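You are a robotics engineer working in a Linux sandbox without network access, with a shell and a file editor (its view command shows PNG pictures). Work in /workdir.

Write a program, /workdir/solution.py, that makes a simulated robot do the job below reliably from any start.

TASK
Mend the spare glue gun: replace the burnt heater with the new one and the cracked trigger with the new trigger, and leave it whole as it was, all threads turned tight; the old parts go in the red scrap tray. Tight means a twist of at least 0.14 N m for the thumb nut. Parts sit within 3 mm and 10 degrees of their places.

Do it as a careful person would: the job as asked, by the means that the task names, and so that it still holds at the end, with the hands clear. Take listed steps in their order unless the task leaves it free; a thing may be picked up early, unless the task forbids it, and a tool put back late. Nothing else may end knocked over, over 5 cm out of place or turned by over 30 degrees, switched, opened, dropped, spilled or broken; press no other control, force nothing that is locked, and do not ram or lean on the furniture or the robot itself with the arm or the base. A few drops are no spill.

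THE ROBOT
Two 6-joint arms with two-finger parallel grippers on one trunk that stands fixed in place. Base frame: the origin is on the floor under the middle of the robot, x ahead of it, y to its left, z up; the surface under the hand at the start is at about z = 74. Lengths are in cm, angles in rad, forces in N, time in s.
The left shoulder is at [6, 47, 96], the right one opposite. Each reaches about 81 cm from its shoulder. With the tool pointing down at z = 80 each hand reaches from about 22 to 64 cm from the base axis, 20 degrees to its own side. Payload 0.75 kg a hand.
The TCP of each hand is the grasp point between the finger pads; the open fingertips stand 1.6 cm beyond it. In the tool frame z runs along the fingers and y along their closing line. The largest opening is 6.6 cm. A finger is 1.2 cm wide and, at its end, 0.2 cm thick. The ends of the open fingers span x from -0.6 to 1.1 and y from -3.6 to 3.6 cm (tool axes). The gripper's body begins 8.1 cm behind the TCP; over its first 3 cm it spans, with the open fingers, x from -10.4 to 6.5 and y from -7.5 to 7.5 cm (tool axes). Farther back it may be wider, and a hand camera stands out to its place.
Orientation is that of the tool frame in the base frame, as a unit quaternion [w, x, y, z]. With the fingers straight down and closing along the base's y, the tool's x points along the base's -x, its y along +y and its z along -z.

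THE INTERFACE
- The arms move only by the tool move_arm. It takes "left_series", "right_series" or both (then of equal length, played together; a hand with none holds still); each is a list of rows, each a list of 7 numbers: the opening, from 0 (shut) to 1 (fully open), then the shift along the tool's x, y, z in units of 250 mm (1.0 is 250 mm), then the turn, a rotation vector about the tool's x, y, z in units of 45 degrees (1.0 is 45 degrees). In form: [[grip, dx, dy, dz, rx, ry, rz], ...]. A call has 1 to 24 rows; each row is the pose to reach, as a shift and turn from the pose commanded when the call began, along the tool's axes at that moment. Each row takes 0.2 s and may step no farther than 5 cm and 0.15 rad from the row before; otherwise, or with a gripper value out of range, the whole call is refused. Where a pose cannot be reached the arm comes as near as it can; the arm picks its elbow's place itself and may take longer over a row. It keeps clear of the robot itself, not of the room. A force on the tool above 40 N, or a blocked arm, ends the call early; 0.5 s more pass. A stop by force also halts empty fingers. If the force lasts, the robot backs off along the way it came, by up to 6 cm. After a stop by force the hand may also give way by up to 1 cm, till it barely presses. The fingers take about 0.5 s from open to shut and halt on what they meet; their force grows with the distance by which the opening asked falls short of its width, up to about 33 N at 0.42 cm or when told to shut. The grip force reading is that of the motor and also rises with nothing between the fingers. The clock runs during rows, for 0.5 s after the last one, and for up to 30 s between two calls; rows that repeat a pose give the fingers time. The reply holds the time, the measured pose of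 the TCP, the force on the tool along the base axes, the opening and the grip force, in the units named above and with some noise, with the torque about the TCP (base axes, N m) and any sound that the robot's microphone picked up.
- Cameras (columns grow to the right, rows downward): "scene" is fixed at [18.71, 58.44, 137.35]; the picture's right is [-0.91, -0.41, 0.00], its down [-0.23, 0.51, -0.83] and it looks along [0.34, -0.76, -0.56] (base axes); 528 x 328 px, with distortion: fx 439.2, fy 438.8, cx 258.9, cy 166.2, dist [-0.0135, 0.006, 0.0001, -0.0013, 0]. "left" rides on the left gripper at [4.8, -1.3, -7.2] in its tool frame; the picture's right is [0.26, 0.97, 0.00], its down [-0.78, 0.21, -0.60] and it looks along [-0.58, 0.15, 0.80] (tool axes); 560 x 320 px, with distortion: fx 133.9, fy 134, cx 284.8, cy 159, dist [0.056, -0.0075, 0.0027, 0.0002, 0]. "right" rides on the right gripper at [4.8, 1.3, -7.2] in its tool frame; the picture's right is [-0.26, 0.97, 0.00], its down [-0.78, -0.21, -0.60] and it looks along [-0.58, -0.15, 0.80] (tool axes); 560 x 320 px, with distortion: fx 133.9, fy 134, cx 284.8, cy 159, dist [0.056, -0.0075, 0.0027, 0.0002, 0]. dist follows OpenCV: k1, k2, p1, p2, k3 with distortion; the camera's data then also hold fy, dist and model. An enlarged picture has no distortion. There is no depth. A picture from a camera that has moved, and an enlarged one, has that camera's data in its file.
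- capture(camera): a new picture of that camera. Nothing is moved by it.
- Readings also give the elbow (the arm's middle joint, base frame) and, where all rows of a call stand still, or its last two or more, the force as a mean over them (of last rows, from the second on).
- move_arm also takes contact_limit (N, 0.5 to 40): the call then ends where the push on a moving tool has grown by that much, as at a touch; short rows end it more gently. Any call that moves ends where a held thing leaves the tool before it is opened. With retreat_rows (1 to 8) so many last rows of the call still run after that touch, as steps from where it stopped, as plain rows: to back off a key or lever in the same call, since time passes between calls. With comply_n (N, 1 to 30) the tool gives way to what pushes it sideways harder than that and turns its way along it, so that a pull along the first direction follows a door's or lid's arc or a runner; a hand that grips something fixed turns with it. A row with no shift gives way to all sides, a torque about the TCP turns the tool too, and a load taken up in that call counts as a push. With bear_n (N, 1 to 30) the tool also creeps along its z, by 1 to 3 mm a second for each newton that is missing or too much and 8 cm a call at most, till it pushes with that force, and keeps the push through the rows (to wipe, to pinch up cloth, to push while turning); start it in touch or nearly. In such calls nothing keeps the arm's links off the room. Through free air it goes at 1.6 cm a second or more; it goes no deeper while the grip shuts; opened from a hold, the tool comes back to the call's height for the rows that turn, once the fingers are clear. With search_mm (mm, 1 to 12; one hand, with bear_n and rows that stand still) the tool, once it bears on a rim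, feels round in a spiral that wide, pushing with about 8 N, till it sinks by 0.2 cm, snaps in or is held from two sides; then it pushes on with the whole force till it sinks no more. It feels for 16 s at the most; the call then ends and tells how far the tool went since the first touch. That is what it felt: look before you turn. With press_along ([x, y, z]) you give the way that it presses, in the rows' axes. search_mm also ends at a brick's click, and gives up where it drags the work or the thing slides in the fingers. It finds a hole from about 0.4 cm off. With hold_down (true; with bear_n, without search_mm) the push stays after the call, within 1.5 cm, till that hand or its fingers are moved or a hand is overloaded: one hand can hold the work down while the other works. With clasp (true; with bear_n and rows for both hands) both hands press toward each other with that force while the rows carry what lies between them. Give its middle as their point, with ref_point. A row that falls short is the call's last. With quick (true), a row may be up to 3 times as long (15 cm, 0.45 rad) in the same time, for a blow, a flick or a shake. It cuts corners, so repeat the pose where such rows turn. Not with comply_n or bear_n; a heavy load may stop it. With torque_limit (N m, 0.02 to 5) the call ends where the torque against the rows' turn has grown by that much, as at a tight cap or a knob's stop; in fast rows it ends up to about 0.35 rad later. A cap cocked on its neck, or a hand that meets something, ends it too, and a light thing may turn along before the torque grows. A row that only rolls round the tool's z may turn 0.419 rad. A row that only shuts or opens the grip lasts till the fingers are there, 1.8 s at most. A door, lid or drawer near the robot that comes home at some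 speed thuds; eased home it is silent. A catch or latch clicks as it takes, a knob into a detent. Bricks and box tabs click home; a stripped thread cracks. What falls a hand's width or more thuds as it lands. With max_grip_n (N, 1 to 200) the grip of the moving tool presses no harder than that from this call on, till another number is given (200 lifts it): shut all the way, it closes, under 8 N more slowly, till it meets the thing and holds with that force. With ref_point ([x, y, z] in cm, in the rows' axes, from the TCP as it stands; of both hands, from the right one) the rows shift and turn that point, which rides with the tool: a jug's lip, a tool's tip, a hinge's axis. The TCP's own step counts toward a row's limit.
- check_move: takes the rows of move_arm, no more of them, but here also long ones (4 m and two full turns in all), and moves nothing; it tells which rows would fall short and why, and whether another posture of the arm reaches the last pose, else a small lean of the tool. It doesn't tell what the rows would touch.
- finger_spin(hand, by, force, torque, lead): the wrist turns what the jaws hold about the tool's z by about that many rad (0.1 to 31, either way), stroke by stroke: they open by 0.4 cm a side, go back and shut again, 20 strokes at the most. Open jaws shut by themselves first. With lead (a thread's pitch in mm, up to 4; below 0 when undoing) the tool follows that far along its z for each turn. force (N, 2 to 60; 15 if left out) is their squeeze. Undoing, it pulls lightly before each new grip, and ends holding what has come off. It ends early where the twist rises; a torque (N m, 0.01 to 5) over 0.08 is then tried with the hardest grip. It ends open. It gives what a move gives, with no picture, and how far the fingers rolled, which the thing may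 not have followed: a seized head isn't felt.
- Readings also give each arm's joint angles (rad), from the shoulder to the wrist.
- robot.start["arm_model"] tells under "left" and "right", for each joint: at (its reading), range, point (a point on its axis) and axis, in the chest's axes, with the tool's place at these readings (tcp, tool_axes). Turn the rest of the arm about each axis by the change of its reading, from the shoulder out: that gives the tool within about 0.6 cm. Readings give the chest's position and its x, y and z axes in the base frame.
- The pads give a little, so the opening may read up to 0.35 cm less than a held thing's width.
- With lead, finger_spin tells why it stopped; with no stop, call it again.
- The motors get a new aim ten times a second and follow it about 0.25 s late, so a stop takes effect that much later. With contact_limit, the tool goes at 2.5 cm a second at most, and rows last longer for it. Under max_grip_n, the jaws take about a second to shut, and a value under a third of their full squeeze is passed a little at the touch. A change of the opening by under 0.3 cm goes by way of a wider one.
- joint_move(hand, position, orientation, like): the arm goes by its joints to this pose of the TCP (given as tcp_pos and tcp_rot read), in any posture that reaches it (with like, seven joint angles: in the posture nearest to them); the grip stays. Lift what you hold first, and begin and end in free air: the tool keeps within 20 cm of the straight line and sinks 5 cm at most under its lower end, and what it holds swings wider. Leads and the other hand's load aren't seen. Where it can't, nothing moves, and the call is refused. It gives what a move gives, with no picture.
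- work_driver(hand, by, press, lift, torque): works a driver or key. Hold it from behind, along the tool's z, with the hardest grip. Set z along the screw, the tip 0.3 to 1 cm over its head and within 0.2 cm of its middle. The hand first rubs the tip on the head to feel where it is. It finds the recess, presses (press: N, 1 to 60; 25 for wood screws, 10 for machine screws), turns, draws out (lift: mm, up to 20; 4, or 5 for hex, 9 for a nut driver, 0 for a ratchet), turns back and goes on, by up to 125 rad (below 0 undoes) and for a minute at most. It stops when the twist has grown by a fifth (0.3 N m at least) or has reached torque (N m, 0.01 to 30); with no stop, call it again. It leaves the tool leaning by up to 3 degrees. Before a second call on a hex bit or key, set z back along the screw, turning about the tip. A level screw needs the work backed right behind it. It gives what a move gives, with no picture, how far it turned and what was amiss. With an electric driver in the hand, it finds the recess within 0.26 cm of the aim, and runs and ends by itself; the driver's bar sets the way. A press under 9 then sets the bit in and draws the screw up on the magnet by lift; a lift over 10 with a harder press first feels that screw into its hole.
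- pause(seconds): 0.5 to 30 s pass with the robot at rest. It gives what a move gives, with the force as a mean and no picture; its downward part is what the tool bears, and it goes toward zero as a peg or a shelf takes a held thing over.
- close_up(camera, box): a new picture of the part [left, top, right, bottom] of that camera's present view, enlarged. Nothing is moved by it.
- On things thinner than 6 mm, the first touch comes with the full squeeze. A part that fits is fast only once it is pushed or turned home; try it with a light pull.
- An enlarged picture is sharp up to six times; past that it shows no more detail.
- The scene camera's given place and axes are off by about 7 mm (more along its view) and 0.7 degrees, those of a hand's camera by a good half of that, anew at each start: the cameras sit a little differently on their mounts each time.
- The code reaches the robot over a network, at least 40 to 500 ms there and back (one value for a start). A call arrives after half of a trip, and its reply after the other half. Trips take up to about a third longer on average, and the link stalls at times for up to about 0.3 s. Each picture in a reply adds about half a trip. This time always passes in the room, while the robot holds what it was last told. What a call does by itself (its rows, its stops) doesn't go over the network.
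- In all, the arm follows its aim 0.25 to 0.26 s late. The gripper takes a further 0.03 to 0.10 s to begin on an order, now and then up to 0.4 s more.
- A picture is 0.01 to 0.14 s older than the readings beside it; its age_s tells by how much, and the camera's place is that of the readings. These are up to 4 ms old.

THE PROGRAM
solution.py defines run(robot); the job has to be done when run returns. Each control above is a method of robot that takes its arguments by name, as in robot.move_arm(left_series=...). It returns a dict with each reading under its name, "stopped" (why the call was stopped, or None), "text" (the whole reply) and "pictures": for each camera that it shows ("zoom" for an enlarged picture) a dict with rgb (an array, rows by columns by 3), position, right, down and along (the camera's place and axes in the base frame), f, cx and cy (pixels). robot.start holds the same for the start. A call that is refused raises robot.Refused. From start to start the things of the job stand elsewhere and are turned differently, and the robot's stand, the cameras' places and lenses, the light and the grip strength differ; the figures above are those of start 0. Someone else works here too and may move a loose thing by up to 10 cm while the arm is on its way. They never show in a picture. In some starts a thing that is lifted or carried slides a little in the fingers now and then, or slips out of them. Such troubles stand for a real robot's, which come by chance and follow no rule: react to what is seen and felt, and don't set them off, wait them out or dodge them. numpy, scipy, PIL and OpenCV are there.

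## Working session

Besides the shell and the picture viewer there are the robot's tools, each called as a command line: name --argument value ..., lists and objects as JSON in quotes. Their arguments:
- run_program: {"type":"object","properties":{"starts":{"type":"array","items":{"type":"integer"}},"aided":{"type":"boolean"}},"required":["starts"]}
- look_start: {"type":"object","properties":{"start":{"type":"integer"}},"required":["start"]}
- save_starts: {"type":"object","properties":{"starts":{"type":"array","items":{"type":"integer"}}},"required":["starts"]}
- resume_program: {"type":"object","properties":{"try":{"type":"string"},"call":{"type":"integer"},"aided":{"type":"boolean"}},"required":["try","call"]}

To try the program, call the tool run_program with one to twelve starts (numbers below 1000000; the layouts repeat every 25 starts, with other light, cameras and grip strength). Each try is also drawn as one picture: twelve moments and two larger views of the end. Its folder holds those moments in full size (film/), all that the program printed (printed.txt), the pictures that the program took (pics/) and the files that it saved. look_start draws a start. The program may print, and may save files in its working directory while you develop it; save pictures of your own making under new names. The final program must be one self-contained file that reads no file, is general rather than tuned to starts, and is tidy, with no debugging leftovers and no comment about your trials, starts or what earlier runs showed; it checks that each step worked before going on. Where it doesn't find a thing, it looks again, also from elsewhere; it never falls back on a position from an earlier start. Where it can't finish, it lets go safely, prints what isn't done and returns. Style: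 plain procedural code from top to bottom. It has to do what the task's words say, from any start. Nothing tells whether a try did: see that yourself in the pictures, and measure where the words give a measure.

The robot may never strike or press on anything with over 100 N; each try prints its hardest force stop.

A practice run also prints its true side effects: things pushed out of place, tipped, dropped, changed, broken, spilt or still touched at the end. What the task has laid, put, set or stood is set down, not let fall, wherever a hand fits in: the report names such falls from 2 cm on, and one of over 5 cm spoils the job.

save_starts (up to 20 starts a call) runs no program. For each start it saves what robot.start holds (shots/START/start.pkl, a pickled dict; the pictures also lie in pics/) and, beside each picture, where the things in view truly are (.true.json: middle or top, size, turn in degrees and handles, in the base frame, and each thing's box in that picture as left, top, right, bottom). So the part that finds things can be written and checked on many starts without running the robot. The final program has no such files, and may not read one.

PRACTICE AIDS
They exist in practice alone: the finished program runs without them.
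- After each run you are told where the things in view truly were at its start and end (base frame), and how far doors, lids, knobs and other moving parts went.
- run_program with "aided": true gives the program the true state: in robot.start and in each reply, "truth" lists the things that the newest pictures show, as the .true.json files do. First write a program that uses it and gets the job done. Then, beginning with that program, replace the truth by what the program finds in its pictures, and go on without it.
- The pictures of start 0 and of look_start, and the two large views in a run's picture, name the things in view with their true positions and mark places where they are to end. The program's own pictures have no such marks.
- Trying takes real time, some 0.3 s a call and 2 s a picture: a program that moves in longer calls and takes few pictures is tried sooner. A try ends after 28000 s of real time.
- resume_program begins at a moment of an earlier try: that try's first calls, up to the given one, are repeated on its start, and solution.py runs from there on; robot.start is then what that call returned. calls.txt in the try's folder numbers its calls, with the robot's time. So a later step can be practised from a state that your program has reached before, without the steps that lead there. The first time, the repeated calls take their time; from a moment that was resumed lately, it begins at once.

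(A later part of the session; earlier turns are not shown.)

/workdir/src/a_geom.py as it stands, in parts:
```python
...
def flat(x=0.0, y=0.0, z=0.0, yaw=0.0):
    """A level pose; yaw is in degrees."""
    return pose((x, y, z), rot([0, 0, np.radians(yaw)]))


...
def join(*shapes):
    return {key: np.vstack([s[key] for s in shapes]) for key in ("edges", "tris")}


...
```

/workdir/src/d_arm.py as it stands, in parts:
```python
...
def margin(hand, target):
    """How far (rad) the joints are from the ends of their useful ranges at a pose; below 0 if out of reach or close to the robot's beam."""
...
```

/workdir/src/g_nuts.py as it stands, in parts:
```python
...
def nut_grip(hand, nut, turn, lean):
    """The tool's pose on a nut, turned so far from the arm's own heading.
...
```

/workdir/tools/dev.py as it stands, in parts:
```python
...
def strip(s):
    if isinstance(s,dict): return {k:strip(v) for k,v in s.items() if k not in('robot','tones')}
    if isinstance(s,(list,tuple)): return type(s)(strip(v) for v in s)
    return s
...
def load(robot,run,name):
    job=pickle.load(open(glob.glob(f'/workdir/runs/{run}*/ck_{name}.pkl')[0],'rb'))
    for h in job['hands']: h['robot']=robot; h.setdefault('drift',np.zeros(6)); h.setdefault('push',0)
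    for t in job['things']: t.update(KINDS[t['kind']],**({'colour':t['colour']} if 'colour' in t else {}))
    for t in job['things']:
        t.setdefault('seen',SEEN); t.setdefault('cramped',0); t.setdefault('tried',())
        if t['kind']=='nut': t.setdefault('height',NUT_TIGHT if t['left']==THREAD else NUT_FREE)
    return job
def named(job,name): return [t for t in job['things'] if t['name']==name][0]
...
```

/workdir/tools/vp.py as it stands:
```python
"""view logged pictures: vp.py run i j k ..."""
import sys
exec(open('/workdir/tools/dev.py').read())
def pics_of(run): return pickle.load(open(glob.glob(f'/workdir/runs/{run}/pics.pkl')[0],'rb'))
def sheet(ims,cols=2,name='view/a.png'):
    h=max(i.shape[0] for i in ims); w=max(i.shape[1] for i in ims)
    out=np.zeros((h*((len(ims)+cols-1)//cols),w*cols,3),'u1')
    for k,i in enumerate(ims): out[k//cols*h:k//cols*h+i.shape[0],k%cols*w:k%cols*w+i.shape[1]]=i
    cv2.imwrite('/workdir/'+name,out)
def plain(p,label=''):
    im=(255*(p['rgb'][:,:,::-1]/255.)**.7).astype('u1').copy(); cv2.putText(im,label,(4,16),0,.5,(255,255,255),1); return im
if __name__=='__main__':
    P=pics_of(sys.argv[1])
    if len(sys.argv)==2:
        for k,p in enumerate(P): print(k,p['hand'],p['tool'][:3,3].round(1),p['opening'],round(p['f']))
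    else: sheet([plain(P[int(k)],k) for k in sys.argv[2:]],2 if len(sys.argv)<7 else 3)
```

```bash
cd /workdir; sed -n '1,/checkpoint 10/p' runs/045_start249/printed.txt | cut -c1-220 | head -120
```

```text
   inspect glue gun [42.55 -0.45 74.98] rv[ -0.1   3.4 -90.2] 3 0.85
   trued [43.93 -1.61 75.16] rv[ -0.   -0.  -91.3] 0.031 6
   inspect scrap tray [ 33.74 -29.02  75.23] rv[ 0.8  0.3 88.5] 1 0.87
## checkpoint 14 at call 26, t=45.4
   next: find new heater 
   inspect new heater [ 53.04 -22.3   75.23] rv[   0.1   -0.5 -102.1] 0 0.74
## checkpoint 13 at call 32, t=55.8
   next: find new trigger 
   inspect new trigger [33.78 -9.79 75.16] rv[ -0.6  -0.4 -68.2] 1 0.89
## checkpoint 12 at call 36, t=63.3
   next: take off upper nut 
   gun [44.02 -1.57 75.29] rv[ -0.   -0.  -91.3] 0.83
   nut [50.15 -2.46 78.21] 2.912 0.6
   gun [43.92 -1.66 75.11] rv[ -0.    0.1 -91.2] 0.83
   nut [50.05 -2.55 78.04] 2.937 0.58
   stroke [0.04 0.06] [0.08 0.18] 1.83 3.2 79.9
   left 2050 2160
   gun [43.93 -1.73 75.1 ] rv[ -0.    0.  -91.1] 0.83
   nut [50.06 -2.6  78.07] 2.966 0.6
   stroke [0.15 0.34] [0.1  0.24] 1.92 0.3 94.3
   left 1940 2027
   gun [43.92 -1.73 75.09] rv[  0.   -0.  -91.4] 0.83
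   nut [50.05 -2.63 78.08] 2.996 0.61
   stroke [0.11 0.17] [0.21 0.27] 1.76 2.4 105.3
   left 1830 1895
   gun [43.98 -1.71 75.16] rv[  0.1   0.  -91.2] 0.8
   nut [50.11 -2.59 78.19] 3.025 0.6
   stroke [ 0.11 -0.05] [ 0.16 -0.01] 1.9 0.7 118.5
   left 1720 1764
   gun [43.95 -1.71 75.1 ] rv[ -0.    0.  -90.9] 0.83
   nut [50.09 -2.56 78.14] 3.041 0.61
   stroke [0.15 0.07] [0.22 0.24] 1.91 4.0 129.3
   left 1610 1691
   gun [43.97 -1.66 75.09] rv[  0.   -0.  -90.9] 0.83
   nut [50.11 -2.51 78.17] 3.077 0.59
   stroke [ 0.01 -0.16] [0.05 0.02] 1.75 0.5 141.4
   left 1500 1530
   gun [44.02 -1.68 75.09] rv[  0.    0.  -90.9] 0.83
   nut [50.16 -2.53 78.19] 3.099 0.58
   stroke [0.09 0.12] [0.17 0.25] 1.87 -0.2 153.5
   left 1390 1428
   gun [43.91 -1.69 75.1 ] rv[  0.    0.  -91.4] 0.84
   nut [50.04 -2.59 78.23] 3.127 0.6
   stroke [0.05 0.18] [0.07 0.46] 1.86 3.1 167.1
   left 1280 1302
   gun [43.97 -1.69 75.08] rv[  0.   -0.  -91.1] 0.83
   nut [50.1  -2.56 78.23] 3.155 0.59
   stroke [0.05 0.  ] [0.11 0.08] 1.8 0.1 180.5
   left 1170 1178
   gun [43.92 -1.73 75.09] rv[ -0.   -0.  -91.3] 0.84
   nut [50.05 -2.62 78.27] 3.182 0.59
   stroke [0.07 0.01] [0.13 0.1 ] 1.84 0.7 192.6
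   left 1059 1058
   gun [43.9  -1.73 75.07] rv[  0.    0.  -91.3] 0.85
   nut [50.03 -2.62 78.29] 3.211 0.6
   stroke [0.09 0.07] [0.13 0.28] 1.86 1.8 204.8
   left 949 926
   gun [43.99 -1.68 75.09] rv[ -0.   -0.  -90.9] 0.82
   nut [50.13 -2.52 78.32] 3.233 0.58
   stroke [0.12 0.12] [0.04 0.31] 1.78 2.3 217.1
   left 838 829
   gun [43.97 -1.7  75.1 ] rv[ -0.   -0.  -90.8] 0.84
   nut [50.11 -2.53 78.36] 3.262 0.59
   stroke [ 0.09 -0.15] [ 0.02 -0.08] 1.88 1.2 229.2
   left 728 699
   gun [44.03 -1.66 75.09] rv[  0.    0.  -91.1] 0.85
   nut [50.16 -2.54 78.37] 3.283 0.57
   stroke [0.09 0.03] [0.04 0.16] 1.88 2.2 240.3
   left 617 602
   gun [44.05 -1.63 75.09] rv[  0.    0.  -91.4] 0.84
   nut [50.18 -2.53 78.41] 3.314 0.58
   stroke [ 0.05 -0.01] [0.03 0.28] 1.77 2.0 252.6
   left 507 464
   gun [44.   -1.65 75.08] rv[  0.   0. -91.] 0.84
   nut [50.13 -2.51 78.42] 3.345 0.59
   stroke [0.11 0.03] [ 0.15 -0.07] 1.85 0.7 264.7
   left 397 323
   gun [43.9  -1.69 75.11] rv[  0.1   0.  -91.4] 0.85
   nut [50.03 -2.59 78.48] 3.368 0.63
   stroke [ 0.15 -0.  ] [0.07 0.09] 1.86 0.2 275.7
   left 286 222
   gun [43.89 -1.69 75.1 ] rv[  0.    0.  -91.3] 0.85
   nut [50.02 -2.58 78.49] 3.388 0.59
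   stroke [0.05 0.14] [0.05 0.33] 1.8 1.0 286.9
   left 176 130
   gun [43.94 -1.78 75.08] rv[  0.    0.  -91.1] 0.83
   nut [50.07 -2.65 78.5 ] 3.421 0.62
   stroke [0.08 0.09] [0.22 0.22] 1.85 2.6 299.1
   left 66 -20
   gun [43.92 -1.73 75.12] rv[  0.   -0.  -91.2] 0.86
   nut [50.06 -2.6  78.54] 3.421 0.14
   stroke [0.09 0.13] [0.11 0.19] 0.0 2.1 311.9
Again: the fingers missed the upper nut
   inspect upper nut [50.02 -5.37 77.84] rv[ 0.1 -2.6 36.6] 3 0.66
  plan upper nut right [49.77 -5.89 79.79] rv[-146.5  -96.2  -10.2] [ 44.94 -12.95  75.12] rv[-0.  -0.  58.8] True False 323.4
   gun [43.98 -1.48 75.22] rv[ -0.    0.  -90.1] 0.73
   see upper nut [3.89 6.08 2.72] rv[ -0.    0.  127.6] 0.75 level [-0.02 -0.   -0.1 ] 0.77 loose [-0.02  0.01 -0.04] rv[ 1.7  2.1 -0.6] 0.75
   gripped upper nut 1.92 [-0.01  0.08  0.11] [0.02 0.08 0.07] [0.73 1.   0.82 0.07 1.19 2.67]
   load [ 0.07  0.   -0.02] rv[0.1 0.  0.2] 0.53 loose [-0.03 -0.01  0.27] rv[0.2 0.3 0.1] 0.69
   lower [ 0.06  0.01 -0.  ] ([0.07, -0.01, 0.3], 1.4) ([0.04, 0.01, -0.18], 1.3) ([0.04, 0.1, -0.47], 1.9) ([0.15, 0.17, -0.48], 6.9)
   see upper nut [10.96  1.43 -0.04] rv[ -0.1   0.  153.8] 0.54 level [-0.06  0.   -0.33] 0.63 loose [-0.06  0.02 -0.32] rv[1.2 0.3 0.5] 0.63
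## checkpoint 11 at call 152, t=357.9
   next: take off lower nut 
   gun [43.98 -1.41 75.23] rv[  0.    0.  -90.7] 0.76
   nut [39.47 -6.81 78.17] 2.949 0.62
   gun [44.03 -1.53 75.16] rv[  0.1   0.1 -90.6] 0.8
   nut [39.52 -6.94 78.13] 2.976 0.66
   stroke [0.06 0.1 ] [0.01 0.13] 1.88 3.6 376.1
   left 1871 2160
   gun [44.   -1.55 75.14] rv[  0.1   0.1 -90.7] 0.78
   nut [39.48 -6.94 78.18] 3.05 0.66
   stroke [ 0.07 -0.11] [ 0.03 -0.05] 1.85 3.6 386.4
   left 1581 1825
   gun [44.1  -1.53 75.17] rv[  0.    0.1 -90.7] 0.78
   nut [39.58 -6.93 78.28] 3.119 0.67
   stroke [ 0.02 -0.02] [0.05 0.07] 1.74 5.5 396.7
   left 1292 1515
   gun [44.15 -1.61 75.15] rv[  0.1   0.1 -91.3] 0.78
   nut [39.58 -6.97 78.34] 3.208 0.67
   stroke [ 0.12 -0.08] [ 0.24 -0.07] 1.88 3.9 408.6
```

```bash
cd /workdir; cat > /tmp/t5.py <<'E'
__name__='t'; exec(open('/workdir/tools/vp.py').read())
P=pics_of('045_start249')
idx=[k for k,p in enumerate(P) if 130<p['n']<153 or p['n']>431]
print([(k,P[k]['n']) for k in idx])
sel=[k for k in idx if P[k]['n']<153][-7:]+[k for k in idx if P[k]['n']>431][:8]
sheet([plain(P[k],f"{k} n{P[k]['n']}") for k in sel],3)
E
python3 /tmp/t5.py
```

```text
[(41, 131), (42, 141), (43, 152), (89, 435), (90, 442), (91, 444), (92, 455), (93, 459), (94, 463), (95, 465), (96, 468), (97, 472), (98, 474), (99, 477), (100, 481), (101, 483), (102, 486)]
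```

View /workdir/view/a.png

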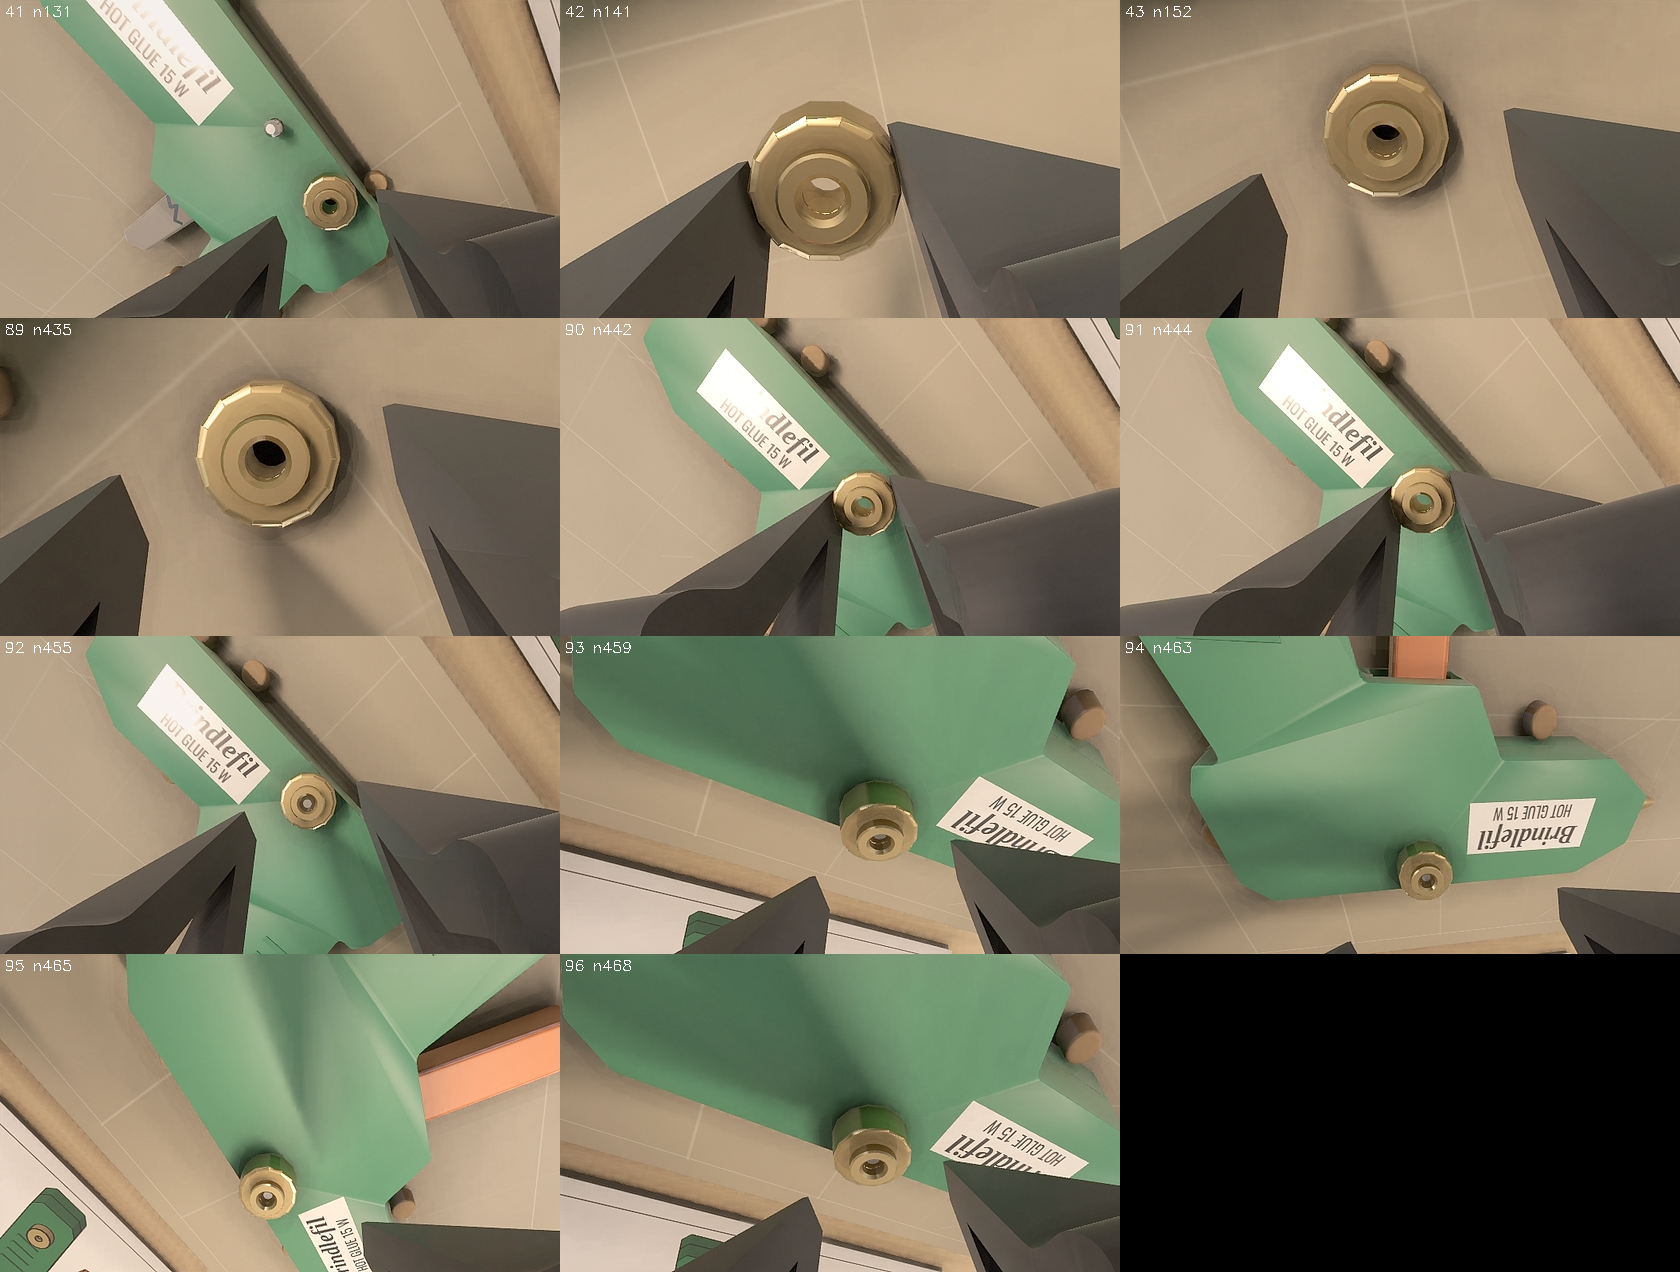

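```bash
cd /workdir; python3 - <<'E'
import glob,re
for f in sorted(glob.glob('runs/038*/printed.txt')+glob.glob('runs/04[015]*/printed.txt')):
    t=open(f).read()
    for nut,a,b in (('up','checkpoint 12','checkpoint 11'),('lo','checkpoint 11','checkpoint 10')):
        if a not in t or b not in t: continue
        s=t[t.index(a):t.index(b)].split('\n'); out=[]
        for l in s:
            l=l.strip()
            if l.startswith('stroke'): m=re.findall(r'\[([^\]]*)\]',l); e=m[1].split()
            if l.startswith('left'):
                v=l.split()
                if int(v[1])<330: out.append(f'{v[1]}/{v[2] if len(v)>2 else ""}({e[0]},{e[1]})')
            if l.startswith('risen'): out.append('R'+l.split()[1]+':'+re.findall(r'\[([^\]]*)\]',l)[0].split()[1])
            if l.startswith('Again'): out.append(l)
        print(f[5:17],nut,' '.join(out))
E
```

```text
038_start200 up Again: the fingers missed the upper nut 237/439(0.28,-0.23) 117/336(0.04,-0.11) -3/237(0.17,0.03) -123/118(0.26,0.13) -243/55(0.04,-0.07) R0.05:0.61 R0.04:0.96
038_start200 lo 79/301(0.04,0.09) -221/132(0.15,0.15) R-0.0:0.57 R-0.05:0.59 R-0.06:1.24
038_start201 up 207/295(0.17,-0.23) 77/175(0.19,-0.34) -53/71(0.17,0.39) -183/20(0.56,-0.28) -313/15(0.24,-0.35) R0.0:0.66 R0.13:0.78
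038_start201 lo 63/423(0.06,-0.01) -237/141(0.12,0.11) R-0.03:0.58 R-0.03:0.79
038_start203 up 242/434(0.11,-0.12) 122/337(0.13,0.09) 3/209(0.14,0.24) -117/101(0.1,0.08) -237/46(0.08,0.02) R0.26:0.57 R0.26:1.01
038_start205 up 289/660(0.09,-0.07) 179/583(0.15,0.03) 69/472(0.12,0.04) -41/402(0.21,0.14) -151/311(0.07,-0.06) -261/-9(0.17,-0.38) R0.97:0.37 321/306(0.18,0.34) 211/287(0.04,-0.01) 101/24(0.14,0.2) -10/47(0.23,0.22) -120/6(0.1,0.37) -230/-40(0.09,0.21) R0.24:0.63 R0.2:0.72
038_start205 lo 63/482(0.09,0.12) -236/224(0.1,0.23) R-0.13:0.45 R-0.07:0.81
038_start207 up 237/462(0.22,0.03) 117/365(0.07,0.01) -4/239(0.13,0.21) -124/128(0.23,-0.06) -244/48(0.06,0.11) R0.09:0.58 R0.08:1.42
038_start207 lo 63/410(0.09,0.17) -237/82(0.16,0.33) R-0.08:0.87
040_start230 up 255/126(0.09,0.1) 155/37(0.3,0.25) 54/-12(0.4,0.45) -46/-65(0.14,0.22) -146/-23(0.2,0.47) R-0.01:0.6 R-0.02:1.08
040_start230 lo 133/334(0.22,0.08) -157/10(0.05,-0.04) R-0.02:0.52 R0.02:0.91
040_start231 up 133/414(0.21,-0.04) -156/196(0.17,0.3) R0.0:0.42 R-0.01:0.84
040_start231 lo 133/220(0.09,-0.13) -157/-122(0.1,-0.15) R0.04:0.57 R0.01:0.65 R0.0:0.98
040_start233 up 287/202(0.2,0.54) 176/74(0.06,0.13) 66/-88(0.11,0.35) -44/-29(0.26,0.33) -155/-128(0.1,0.05) R-0.07:1.03
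040_start233 lo 134/260(0.02,0.21) -155/33(0.18,0.17) R0.0:0.54 R-0.11:0.7 R-0.04:0.9
040_start236 up 133/252(0.02,0.1) -157/-92(0.06,0.18) R0.04:0.55 R0.03:0.79
040_start236 lo 134/134(0.09,-0.02) -155/-283(0.08,0.02) R-0.04:0.66 R-0.01:0.7 R-0.05:1.18
040_start239 up 133/360(0.13,0.05) -157/90(0.22,0.21) R-0.01:0.83
040_start239 lo 134/178(0.08,0.13) -156/-113(0.02,0.07) R0.03:0.69 R0.01:0.68 R0.02:1.07
045_start245 up 287/205(0.3,0.68) 177/70(0.12,0.17) 66/-45(0.12,0.47) -44/-94(0.09,0.18) -154/-67(0.14,0.04) R0.04:0.5 R0.06:0.93
045_start245 lo 133/319(0.11,0.16) -157/38(0.06,0.13) R-0.04:0.54 R0.0:0.89
045_start246 up 288/215(0.09,0.3) 178/91(0.16,0.15) 68/-30(0.03,0.01) -42/-122(0.14,-0.02) -152/-17(0.23,0.1) R0.0:0.89
045_start246 lo 133/408(0.14,-0.02) -156/55(0.14,-0.13) R0.02:0.4 R-0.04:0.74
045_start247 up 287/223(0.04,0.13) 176/109(0.06,0.1) 66/-19(0.12,0.09) -44/-50(0.07,0.29) -154/-9(0.1,0.19) R-0.03:0.38 R-0.0:0.72
045_start247 lo 133/222(0.07,-0.02) -156/-175(0.08,-0.) R0.01:0.59 R-0.02:0.62 R-0.08:0.94
045_start248 up 289/208(0.15,0.59) 179/64(0.15,0.05) 69/-30(0.08,0.1) -42/-29(0.1,0.39) -151/-35(0.05,0.24) R0.02:0.7
045_start248 lo 133/351(0.03,0.08) -157/41(0.11,0.06) R-0.01:0.62 R-0.05:0.7 R-0.02:1.02
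045_start249 up 286/222(0.07,0.09) 176/130(0.05,0.33) 66/-20(0.22,0.22) Again: the fingers missed the upper nut
045_start249 lo 133/281(0.11,-0.03) -157/84(0.05,-0.01) R-0.01:0.63 R0.0:0.74
```

```bash
cd /workdir; cat > /tmp/t5.py <<'E'
__name__='t'; exec(open('/workdir/tools/vp.py').read())
P=pics_of('045_start249'); Q=pics_of('045_start247')
L=pickle.load(open('runs/045_start247/log.pkl','rb'))
for l in L[-26:]: print(l['n'],l['who'],l['q'].round(2),(l['aim']-l['q']).round(3) if l['aim'] is not None else None,l['at'][:3,3].round(2),l['force'],l['opening'])
sheet([plain(P[k],f"249 {k} n{P[k]['n']}") for k in (36,37,38)]+[plain(Q[k],f"247 {k} n{Q[k]['n']}") for k in range(-6,0)],3)
E
python3 /tmp/t5.py
```

```text
679 play [0.73 0.9  1.04 0.23 0.86 2.74] [-0.    -0.026 -0.007  0.    -0.003 -0.001] [51.16 -3.19 80.28] [1.7, 3.3, -0.2] 3.3
680 aim_joints [0.73 0.9  1.04 0.23 0.86 2.74] [ 0.    -0.038 -0.006  0.    -0.003 -0.   ] [51.17 -3.2  80.29] [1.0, 0.9, -3.0] 3.3
681 aim_joints [0.73 0.87 1.03 0.22 0.9  2.75] [ 0.    -0.04  -0.015 -0.003  0.004  0.004] [51.21 -3.17 82.72] [0.5, 0.4, -2.3] 3.3
683 play [ 0.78  0.85  1.06  0.06  0.85 -0.01] [ 0.002 -0.009 -0.005 -0.    -0.002 -0.007] [51.24 -2.69 83.27] [1.9, 1.2, 1.8] 3.3
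684 play [ 0.78  0.85  1.06  0.06  0.85 -0.01] [ 0.002 -0.01  -0.005 -0.    -0.002 -0.008] [51.24 -2.68 83.24] [0.5, 0.8, 0.7] 3.3
685 aim_joints [ 0.78  0.86  1.06  0.06  0.83 -0.01] [-0.004 -0.006 -0.004  0.004 -0.004 -0.001] [51.36 -2.51 82.76] [-0.2, 0.1, 0.9] 3.3
687 aim_joints [ 0.77  0.87  1.06  0.07  0.82 -0.01] [-0.    -0.004 -0.009 -0.     0.001  0.001] [51.41 -2.51 82.09] [-0.4, -1.1, 1.4] 3.3
688 aim_joints [ 0.78  0.89  1.07  0.07  0.81 -0.01] [ 0.001 -0.008 -0.001  0.    -0.013  0.001] [51.17 -2.73 80.29] [-1.1, -0.5, 2.2] 3.3
689 play [ 0.65  1.17  0.52  0.47  1.35 -1.26] [-0.002 -0.    -0.025  0.002  0.014  0.005] [51.73 -2.75 80.45] [-4.2, -3.2, 1.3] 3.3
691 aim_joints [ 0.65  1.18  0.49  0.47  1.36 -1.25] [ 0.001 -0.011 -0.009  0.008  0.001  0.003] [51.67 -2.55 80.49] [1.8, 1.2, 0.7] 3.3
692 play [ 0.9   1.17  0.52 -0.34  1.34  1.24] [ 0.006  0.002 -0.037 -0.004  0.017  0.003] [51.24 -2.4  80.12] [-5.6, -8.4, 1.4] 1.83
693 play [ 0.66  1.21  0.44  0.47  1.38 -1.25] [-0.006 -0.015  0.003  0.005  0.002 -0.006] [51.76 -2.2  80.3 ] [1.5, 0.9, -0.1] 3.32
695 aim_joints [ 0.65  1.2   0.44  0.47  1.39 -1.24] [ 0.001 -0.043 -0.012  0.007  0.006  0.003] [51.69 -2.38 80.63] [3.1, 3.5, -2.3] 3.32
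696 aim_joints [ 0.66  1.21  0.44  0.48  1.39 -1.24] [ 0.001 -0.029 -0.019  0.003  0.004  0.   ] [51.39 -2.09 80.69] [1.5, 1.7, -2.6] 3.32
697 aim_joints [ 0.66  1.19  0.44  0.48  1.39 -1.24] [-0.003 -0.041 -0.013  0.004  0.001 -0.   ] [51.69 -2.08 81.51] [5.9, 4.3, -2.4] 3.32
698 aim_joints [ 0.65  1.19  0.44  0.48  1.39 -1.24] [-0.003 -0.001 -0.014  0.003  0.002  0.001] [51.65 -2.17 81.45] [1.3, -0.6, 1.4] 3.32
699 aim_joints [ 0.65  1.2   0.43  0.48  1.39 -1.24] [-0.    -0.008 -0.009  0.002 -0.006 -0.   ] [51.59 -2.21 80.88] [-2.6, -2.8, 1.1] 3.32
700 play [ 0.9   1.21  0.44 -0.34  1.4   1.22] [ 0.005 -0.016 -0.014 -0.005 -0.006  0.004] [51.22 -2.28 80.07] [-8.1, -10.2, 0.2] 1.81
701 play [ 0.66  1.24  0.39  0.46  1.39 -1.24] [-0.009 -0.017 -0.009  0.008  0.001 -0.004] [51.6  -1.97 79.67] [1.5, 1.0, -0.1] 3.36
703 aim_joints [ 0.66  1.2   0.44  0.47  1.39 -1.24] [ 0.    -0.039 -0.01   0.009  0.007  0.001] [51.48 -2.09 80.78] [6.1, 5.4, -2.7] 3.34
704 aim_joints [ 0.66  1.2   0.45  0.48  1.39 -1.24] [ 0.001  0.001 -0.034  0.006  0.013  0.002] [51.05 -1.86 80.85] [2.3, 0.4, 0.7] 3.34
705 aim_joints [ 0.66  1.2   0.44  0.48  1.39 -1.25] [-0.002  0.003 -0.033 -0.     0.01   0.009] [51.18 -1.96 80.79] [-0.7, 0.2, 2.3] 3.34
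706 play [ 0.9   1.25  0.37 -0.34  1.43  1.22] [ 0.017 -0.03   0.02  -0.007 -0.028  0.015] [51.52 -2.42 80.02] [-4.7, -9.3, 1.0] 1.82
707 play [ 0.9   1.24  0.38 -0.35  1.42  1.23] [-0.    -0.01  -0.032  0.005  0.012 -0.003] [51.56 -2.45 80.04] [2.2, 1.6, 1.5] 2.4
708 aim_joints [ 0.9   1.24  0.39 -0.34  1.42  1.24] [ 0.001 -0.026 -0.026 -0.002  0.008 -0.004] [51.53 -2.46 79.98] [2.9, 3.9, -0.4] 2.42
709 aim_joints [ 0.9   1.24  0.3  -0.34  1.5   1.21] [ 0.001 -0.044 -0.011  0.003  0.001 -0.005] [51.61 -2.53 82.25] [0.6, 0.2, -1.9] 2.43
```

View /workdir/view/a.png

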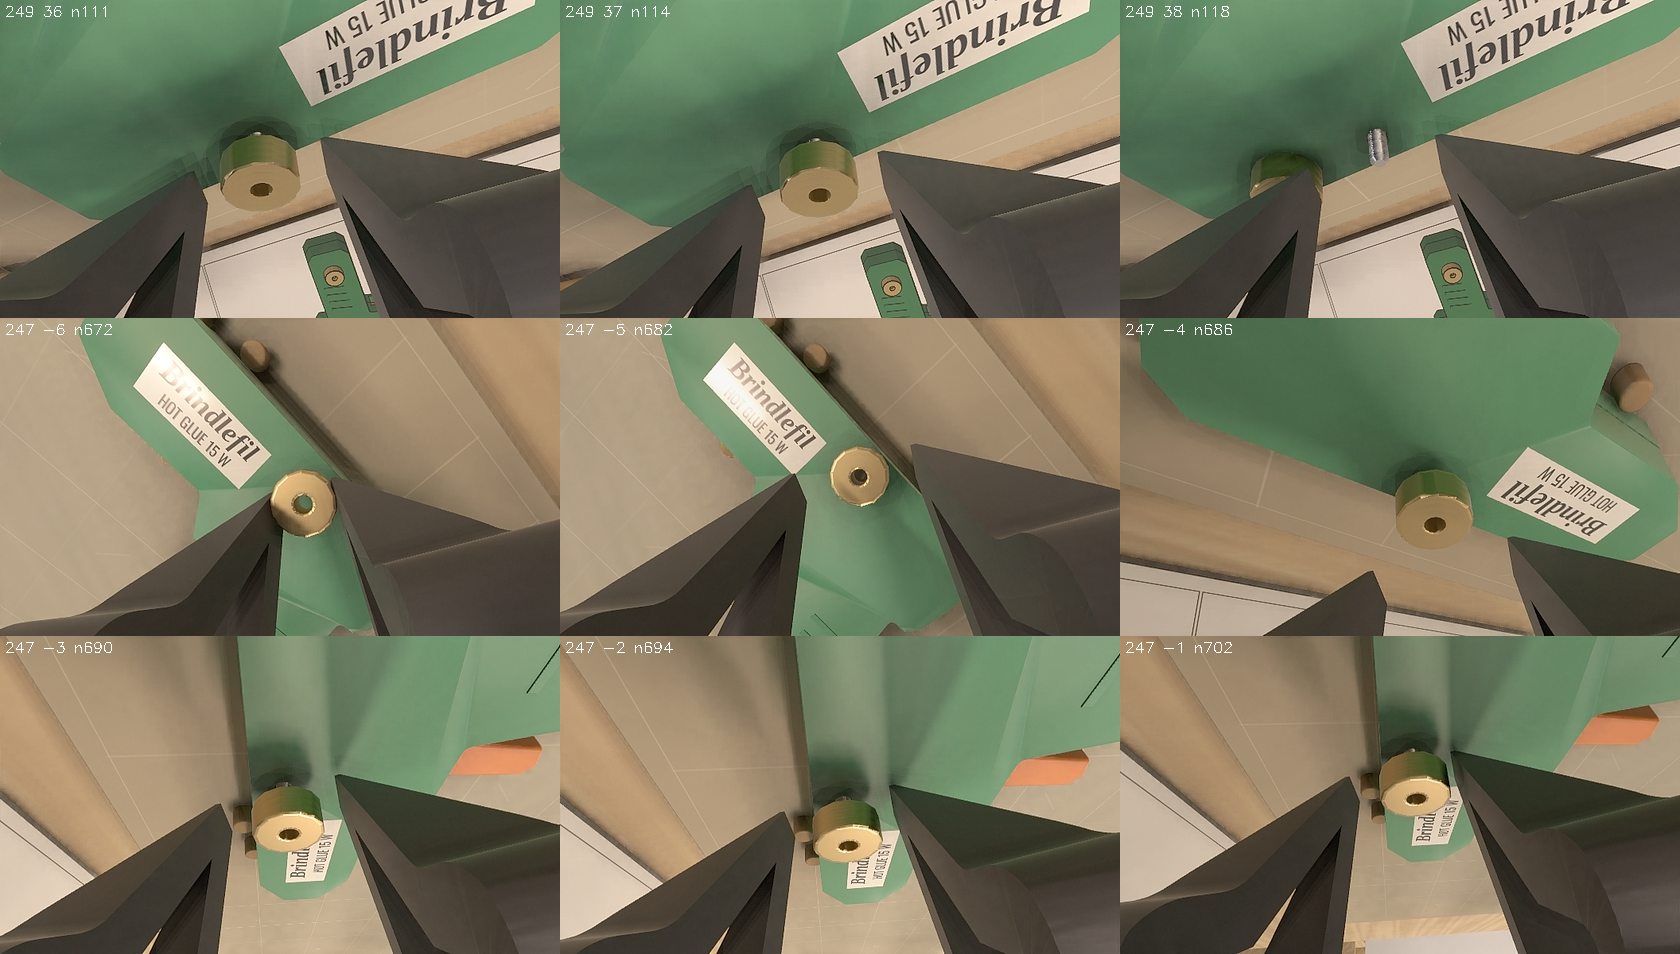

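```bash
cd /workdir; cat > /tmp/t6.py <<'E'
__name__='t'; exec(open('/workdir/tools/vp.py').read())
import re
class R:
    start=None; Refused=Exception
for d in sorted(glob.glob('runs/04[05]*')):
    run_=d.split('/')[-1]; t=open(d+'/printed.txt').read()
    if not os.path.exists(d+'/log.pkl'): continue
    L=pickle.load(open(d+'/log.pkl','rb'))
    ck={m[1]:int(m[2]) for m in re.finditer(r'checkpoint (\d+) at call (\d+)',t)}
    for a,b in (('12','11'),('02','01')):
        if a not in ck: continue
        job=load(R(),run_,a); nut=named(job,'upper nut'); nut['pose']=job['gun']['pose']@flat(*nut['stud'],NUT_FREE); nut['height']=NUT_FREE
        h=job['hands'][1]
        ms=[round(float(min(margin(h,nut_grip(h,nut,turn,lean)) for turn in (-s,0,s))),2) for lean,s in STROKES[2:]]
        S=[l for l in L if ck[a]<l['n']<ck.get(b,9999) and l['who']=='play' and 1.6<l['opening']<2.0 and l['holds'] is None and l['hand']=='right']
        sec=t[t.index('checkpoint '+a):t.index('checkpoint '+b) if b in ck else None]
        e=np.array([[float(v) for v in re.findall(r'\[([^\]]*)\]',l)[1].split()] for l in sec.split('\n') if l.strip().startswith('stroke')])
        if len(S): print(run_,a,ms,len(S),'q1',np.percentile([l['q'][1] for l in S],[50,100]).round(2),'q2',np.percentile([l['q'][2] for l in S],[50,0]).round(2),'side',np.percentile(e[:,0],[50,100]).round(2),'z',np.percentile(e[:,1],[0,50,100]).round(2))
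print(STROKES[2:])
E
python3 /tmp/t6.py
```

```text
040_start230 12 [-1.0, -1.0, -0.0, 0.1, 0.16, 0.13] 23 q1 [1.07 1.08] q2 [0.75 0.73] side [0.21 0.4 ] z [0.05 0.25 0.48]
040_start230 02 [-1.0, -1.0, -0.02, 0.09, 0.16, 0.13] 22 q1 [1.09 1.11] q2 [0.73 0.67] side [0.28 0.49] z [-0.47 -0.25 -0.04]
040_start231 12 [0.17, 0.21, 0.15, 0.07, 0.07, 0.04] 8 q1 [1.12 1.12] q2 [0.58 0.56] side [0.11 0.21] z [-0.22 -0.04  0.3 ]
040_start231 02 [0.16, 0.2, 0.16, 0.08, 0.08, 0.05] 13 q1 [1.07 1.13] q2 [0.69 0.55] side [0.08 0.23] z [-0.2  -0.12  0.22]
040_start233 12 [-1.0, -1.0, 0.04, 0.13, 0.15, 0.11] 21 q1 [1.13 1.14] q2 [0.61 0.57] side [0.11 0.29] z [-0.01  0.2   0.55]
040_start233 02 [-1.0, -1.0, 0.03, 0.12, 0.15, 0.12] 20 q1 [1.15 1.17] q2 [0.57 0.52] side [0.19 0.3 ] z [-0.63 -0.22  0.57]
040_start236 12 [0.21, 0.14, 0.07, -0.0, -0.0, -0.03] 8 q1 [0.81 0.81] q2 [1.19 1.18] side [0.06 0.14] z [-0.07  0.13  0.22]
040_start239 12 [0.16, 0.2, 0.15, 0.07, 0.07, 0.04] 8 q1 [1.12 1.13] q2 [0.56 0.55] side [0.08 0.22] z [-0.11  0.17  0.35]
040_start239 02 [0.15, 0.2, 0.15, 0.07, 0.07, 0.04] 12 q1 [1.11 1.14] q2 [0.6  0.53] side [0.1  0.18] z [-0.66 -0.09  0.22]
045_start245 12 [-1.0, -0.04, 0.07, 0.12, 0.12, 0.09] 21 q1 [1.1  1.12] q2 [0.65 0.63] side [0.12 0.3 ] z [-0.22  0.17  0.68]
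045_start245 02 [-1.0, -1.0, 0.05, 0.13, 0.13, 0.1] 20 q1 [1.1  1.13] q2 [0.66 0.62] side [0.14 0.4 ] z [-0.69 -0.04  0.3 ]
045_start246 12 [-1.0, -1.0, 0.04, 0.12, 0.14, 0.11] 21 q1 [1.12 1.15] q2 [0.62 0.56] side [0.09 0.23] z [-0.09  0.08  0.33]
045_start246 02 [-1.0, -1.0, 0.02, 0.12, 0.15, 0.11] 20 q1 [1.14 1.16] q2 [0.59 0.57] side [0.17 0.31] z [-0.6  -0.15  0.2 ]
045_start247 12 [-1.0, -1.0, 0.03, 0.12, 0.16, 0.13] 21 q1 [1.14 1.16] q2 [0.57 0.53] side [0.13 0.34] z [-0.2   0.11  0.53]
045_start247 02 [-1.0, -1.0, 0.02, 0.12, 0.16, 0.13] 4 q1 [1.19 1.25] q2 [0.48 0.37] side [0.36 0.92] z [-0.9  -0.81 -0.53]
045_start248 12 [-1.0, -1.0, 0.06, 0.12, 0.12, 0.09] 21 q1 [1.1  1.12] q2 [0.67 0.64] side [0.12 0.22] z [-0.03  0.22  0.59]
045_start248 02 [-1.0, -1.0, 0.06, 0.12, 0.12, 0.09] 20 q1 [1.12 1.14] q2 [0.62 0.58] side [0.1  0.43] z [-0.47 -0.2   0.22]
045_start249 12 [-1.0, -0.01, 0.09, 0.12, 0.12, 0.09] 20 q1 [1.08 1.08] q2 [0.71 0.7 ] side [0.11 0.22] z [-0.08  0.2   0.46]Traceback (most recent call last):
  File "/tmp/t6.py", line 18, in <module>
    if len(S): print(run_,a,ms,len(S),'q1',np.percentile([l['q'][1] for l in S],[50,100]).round(2),'q2',np.percentile([l['q'][2] for l in S],[50,0]).round(2),'side',np.percentile(e[:,0],[50,100]).round(2),'z',np.percentile(e[:,1],[0,50,100]).round(2))
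                                                                                                                                                                                   ~^^^^^
IndexError: too many indices for array: array is 1-dimensional, but 2 were indexed
```

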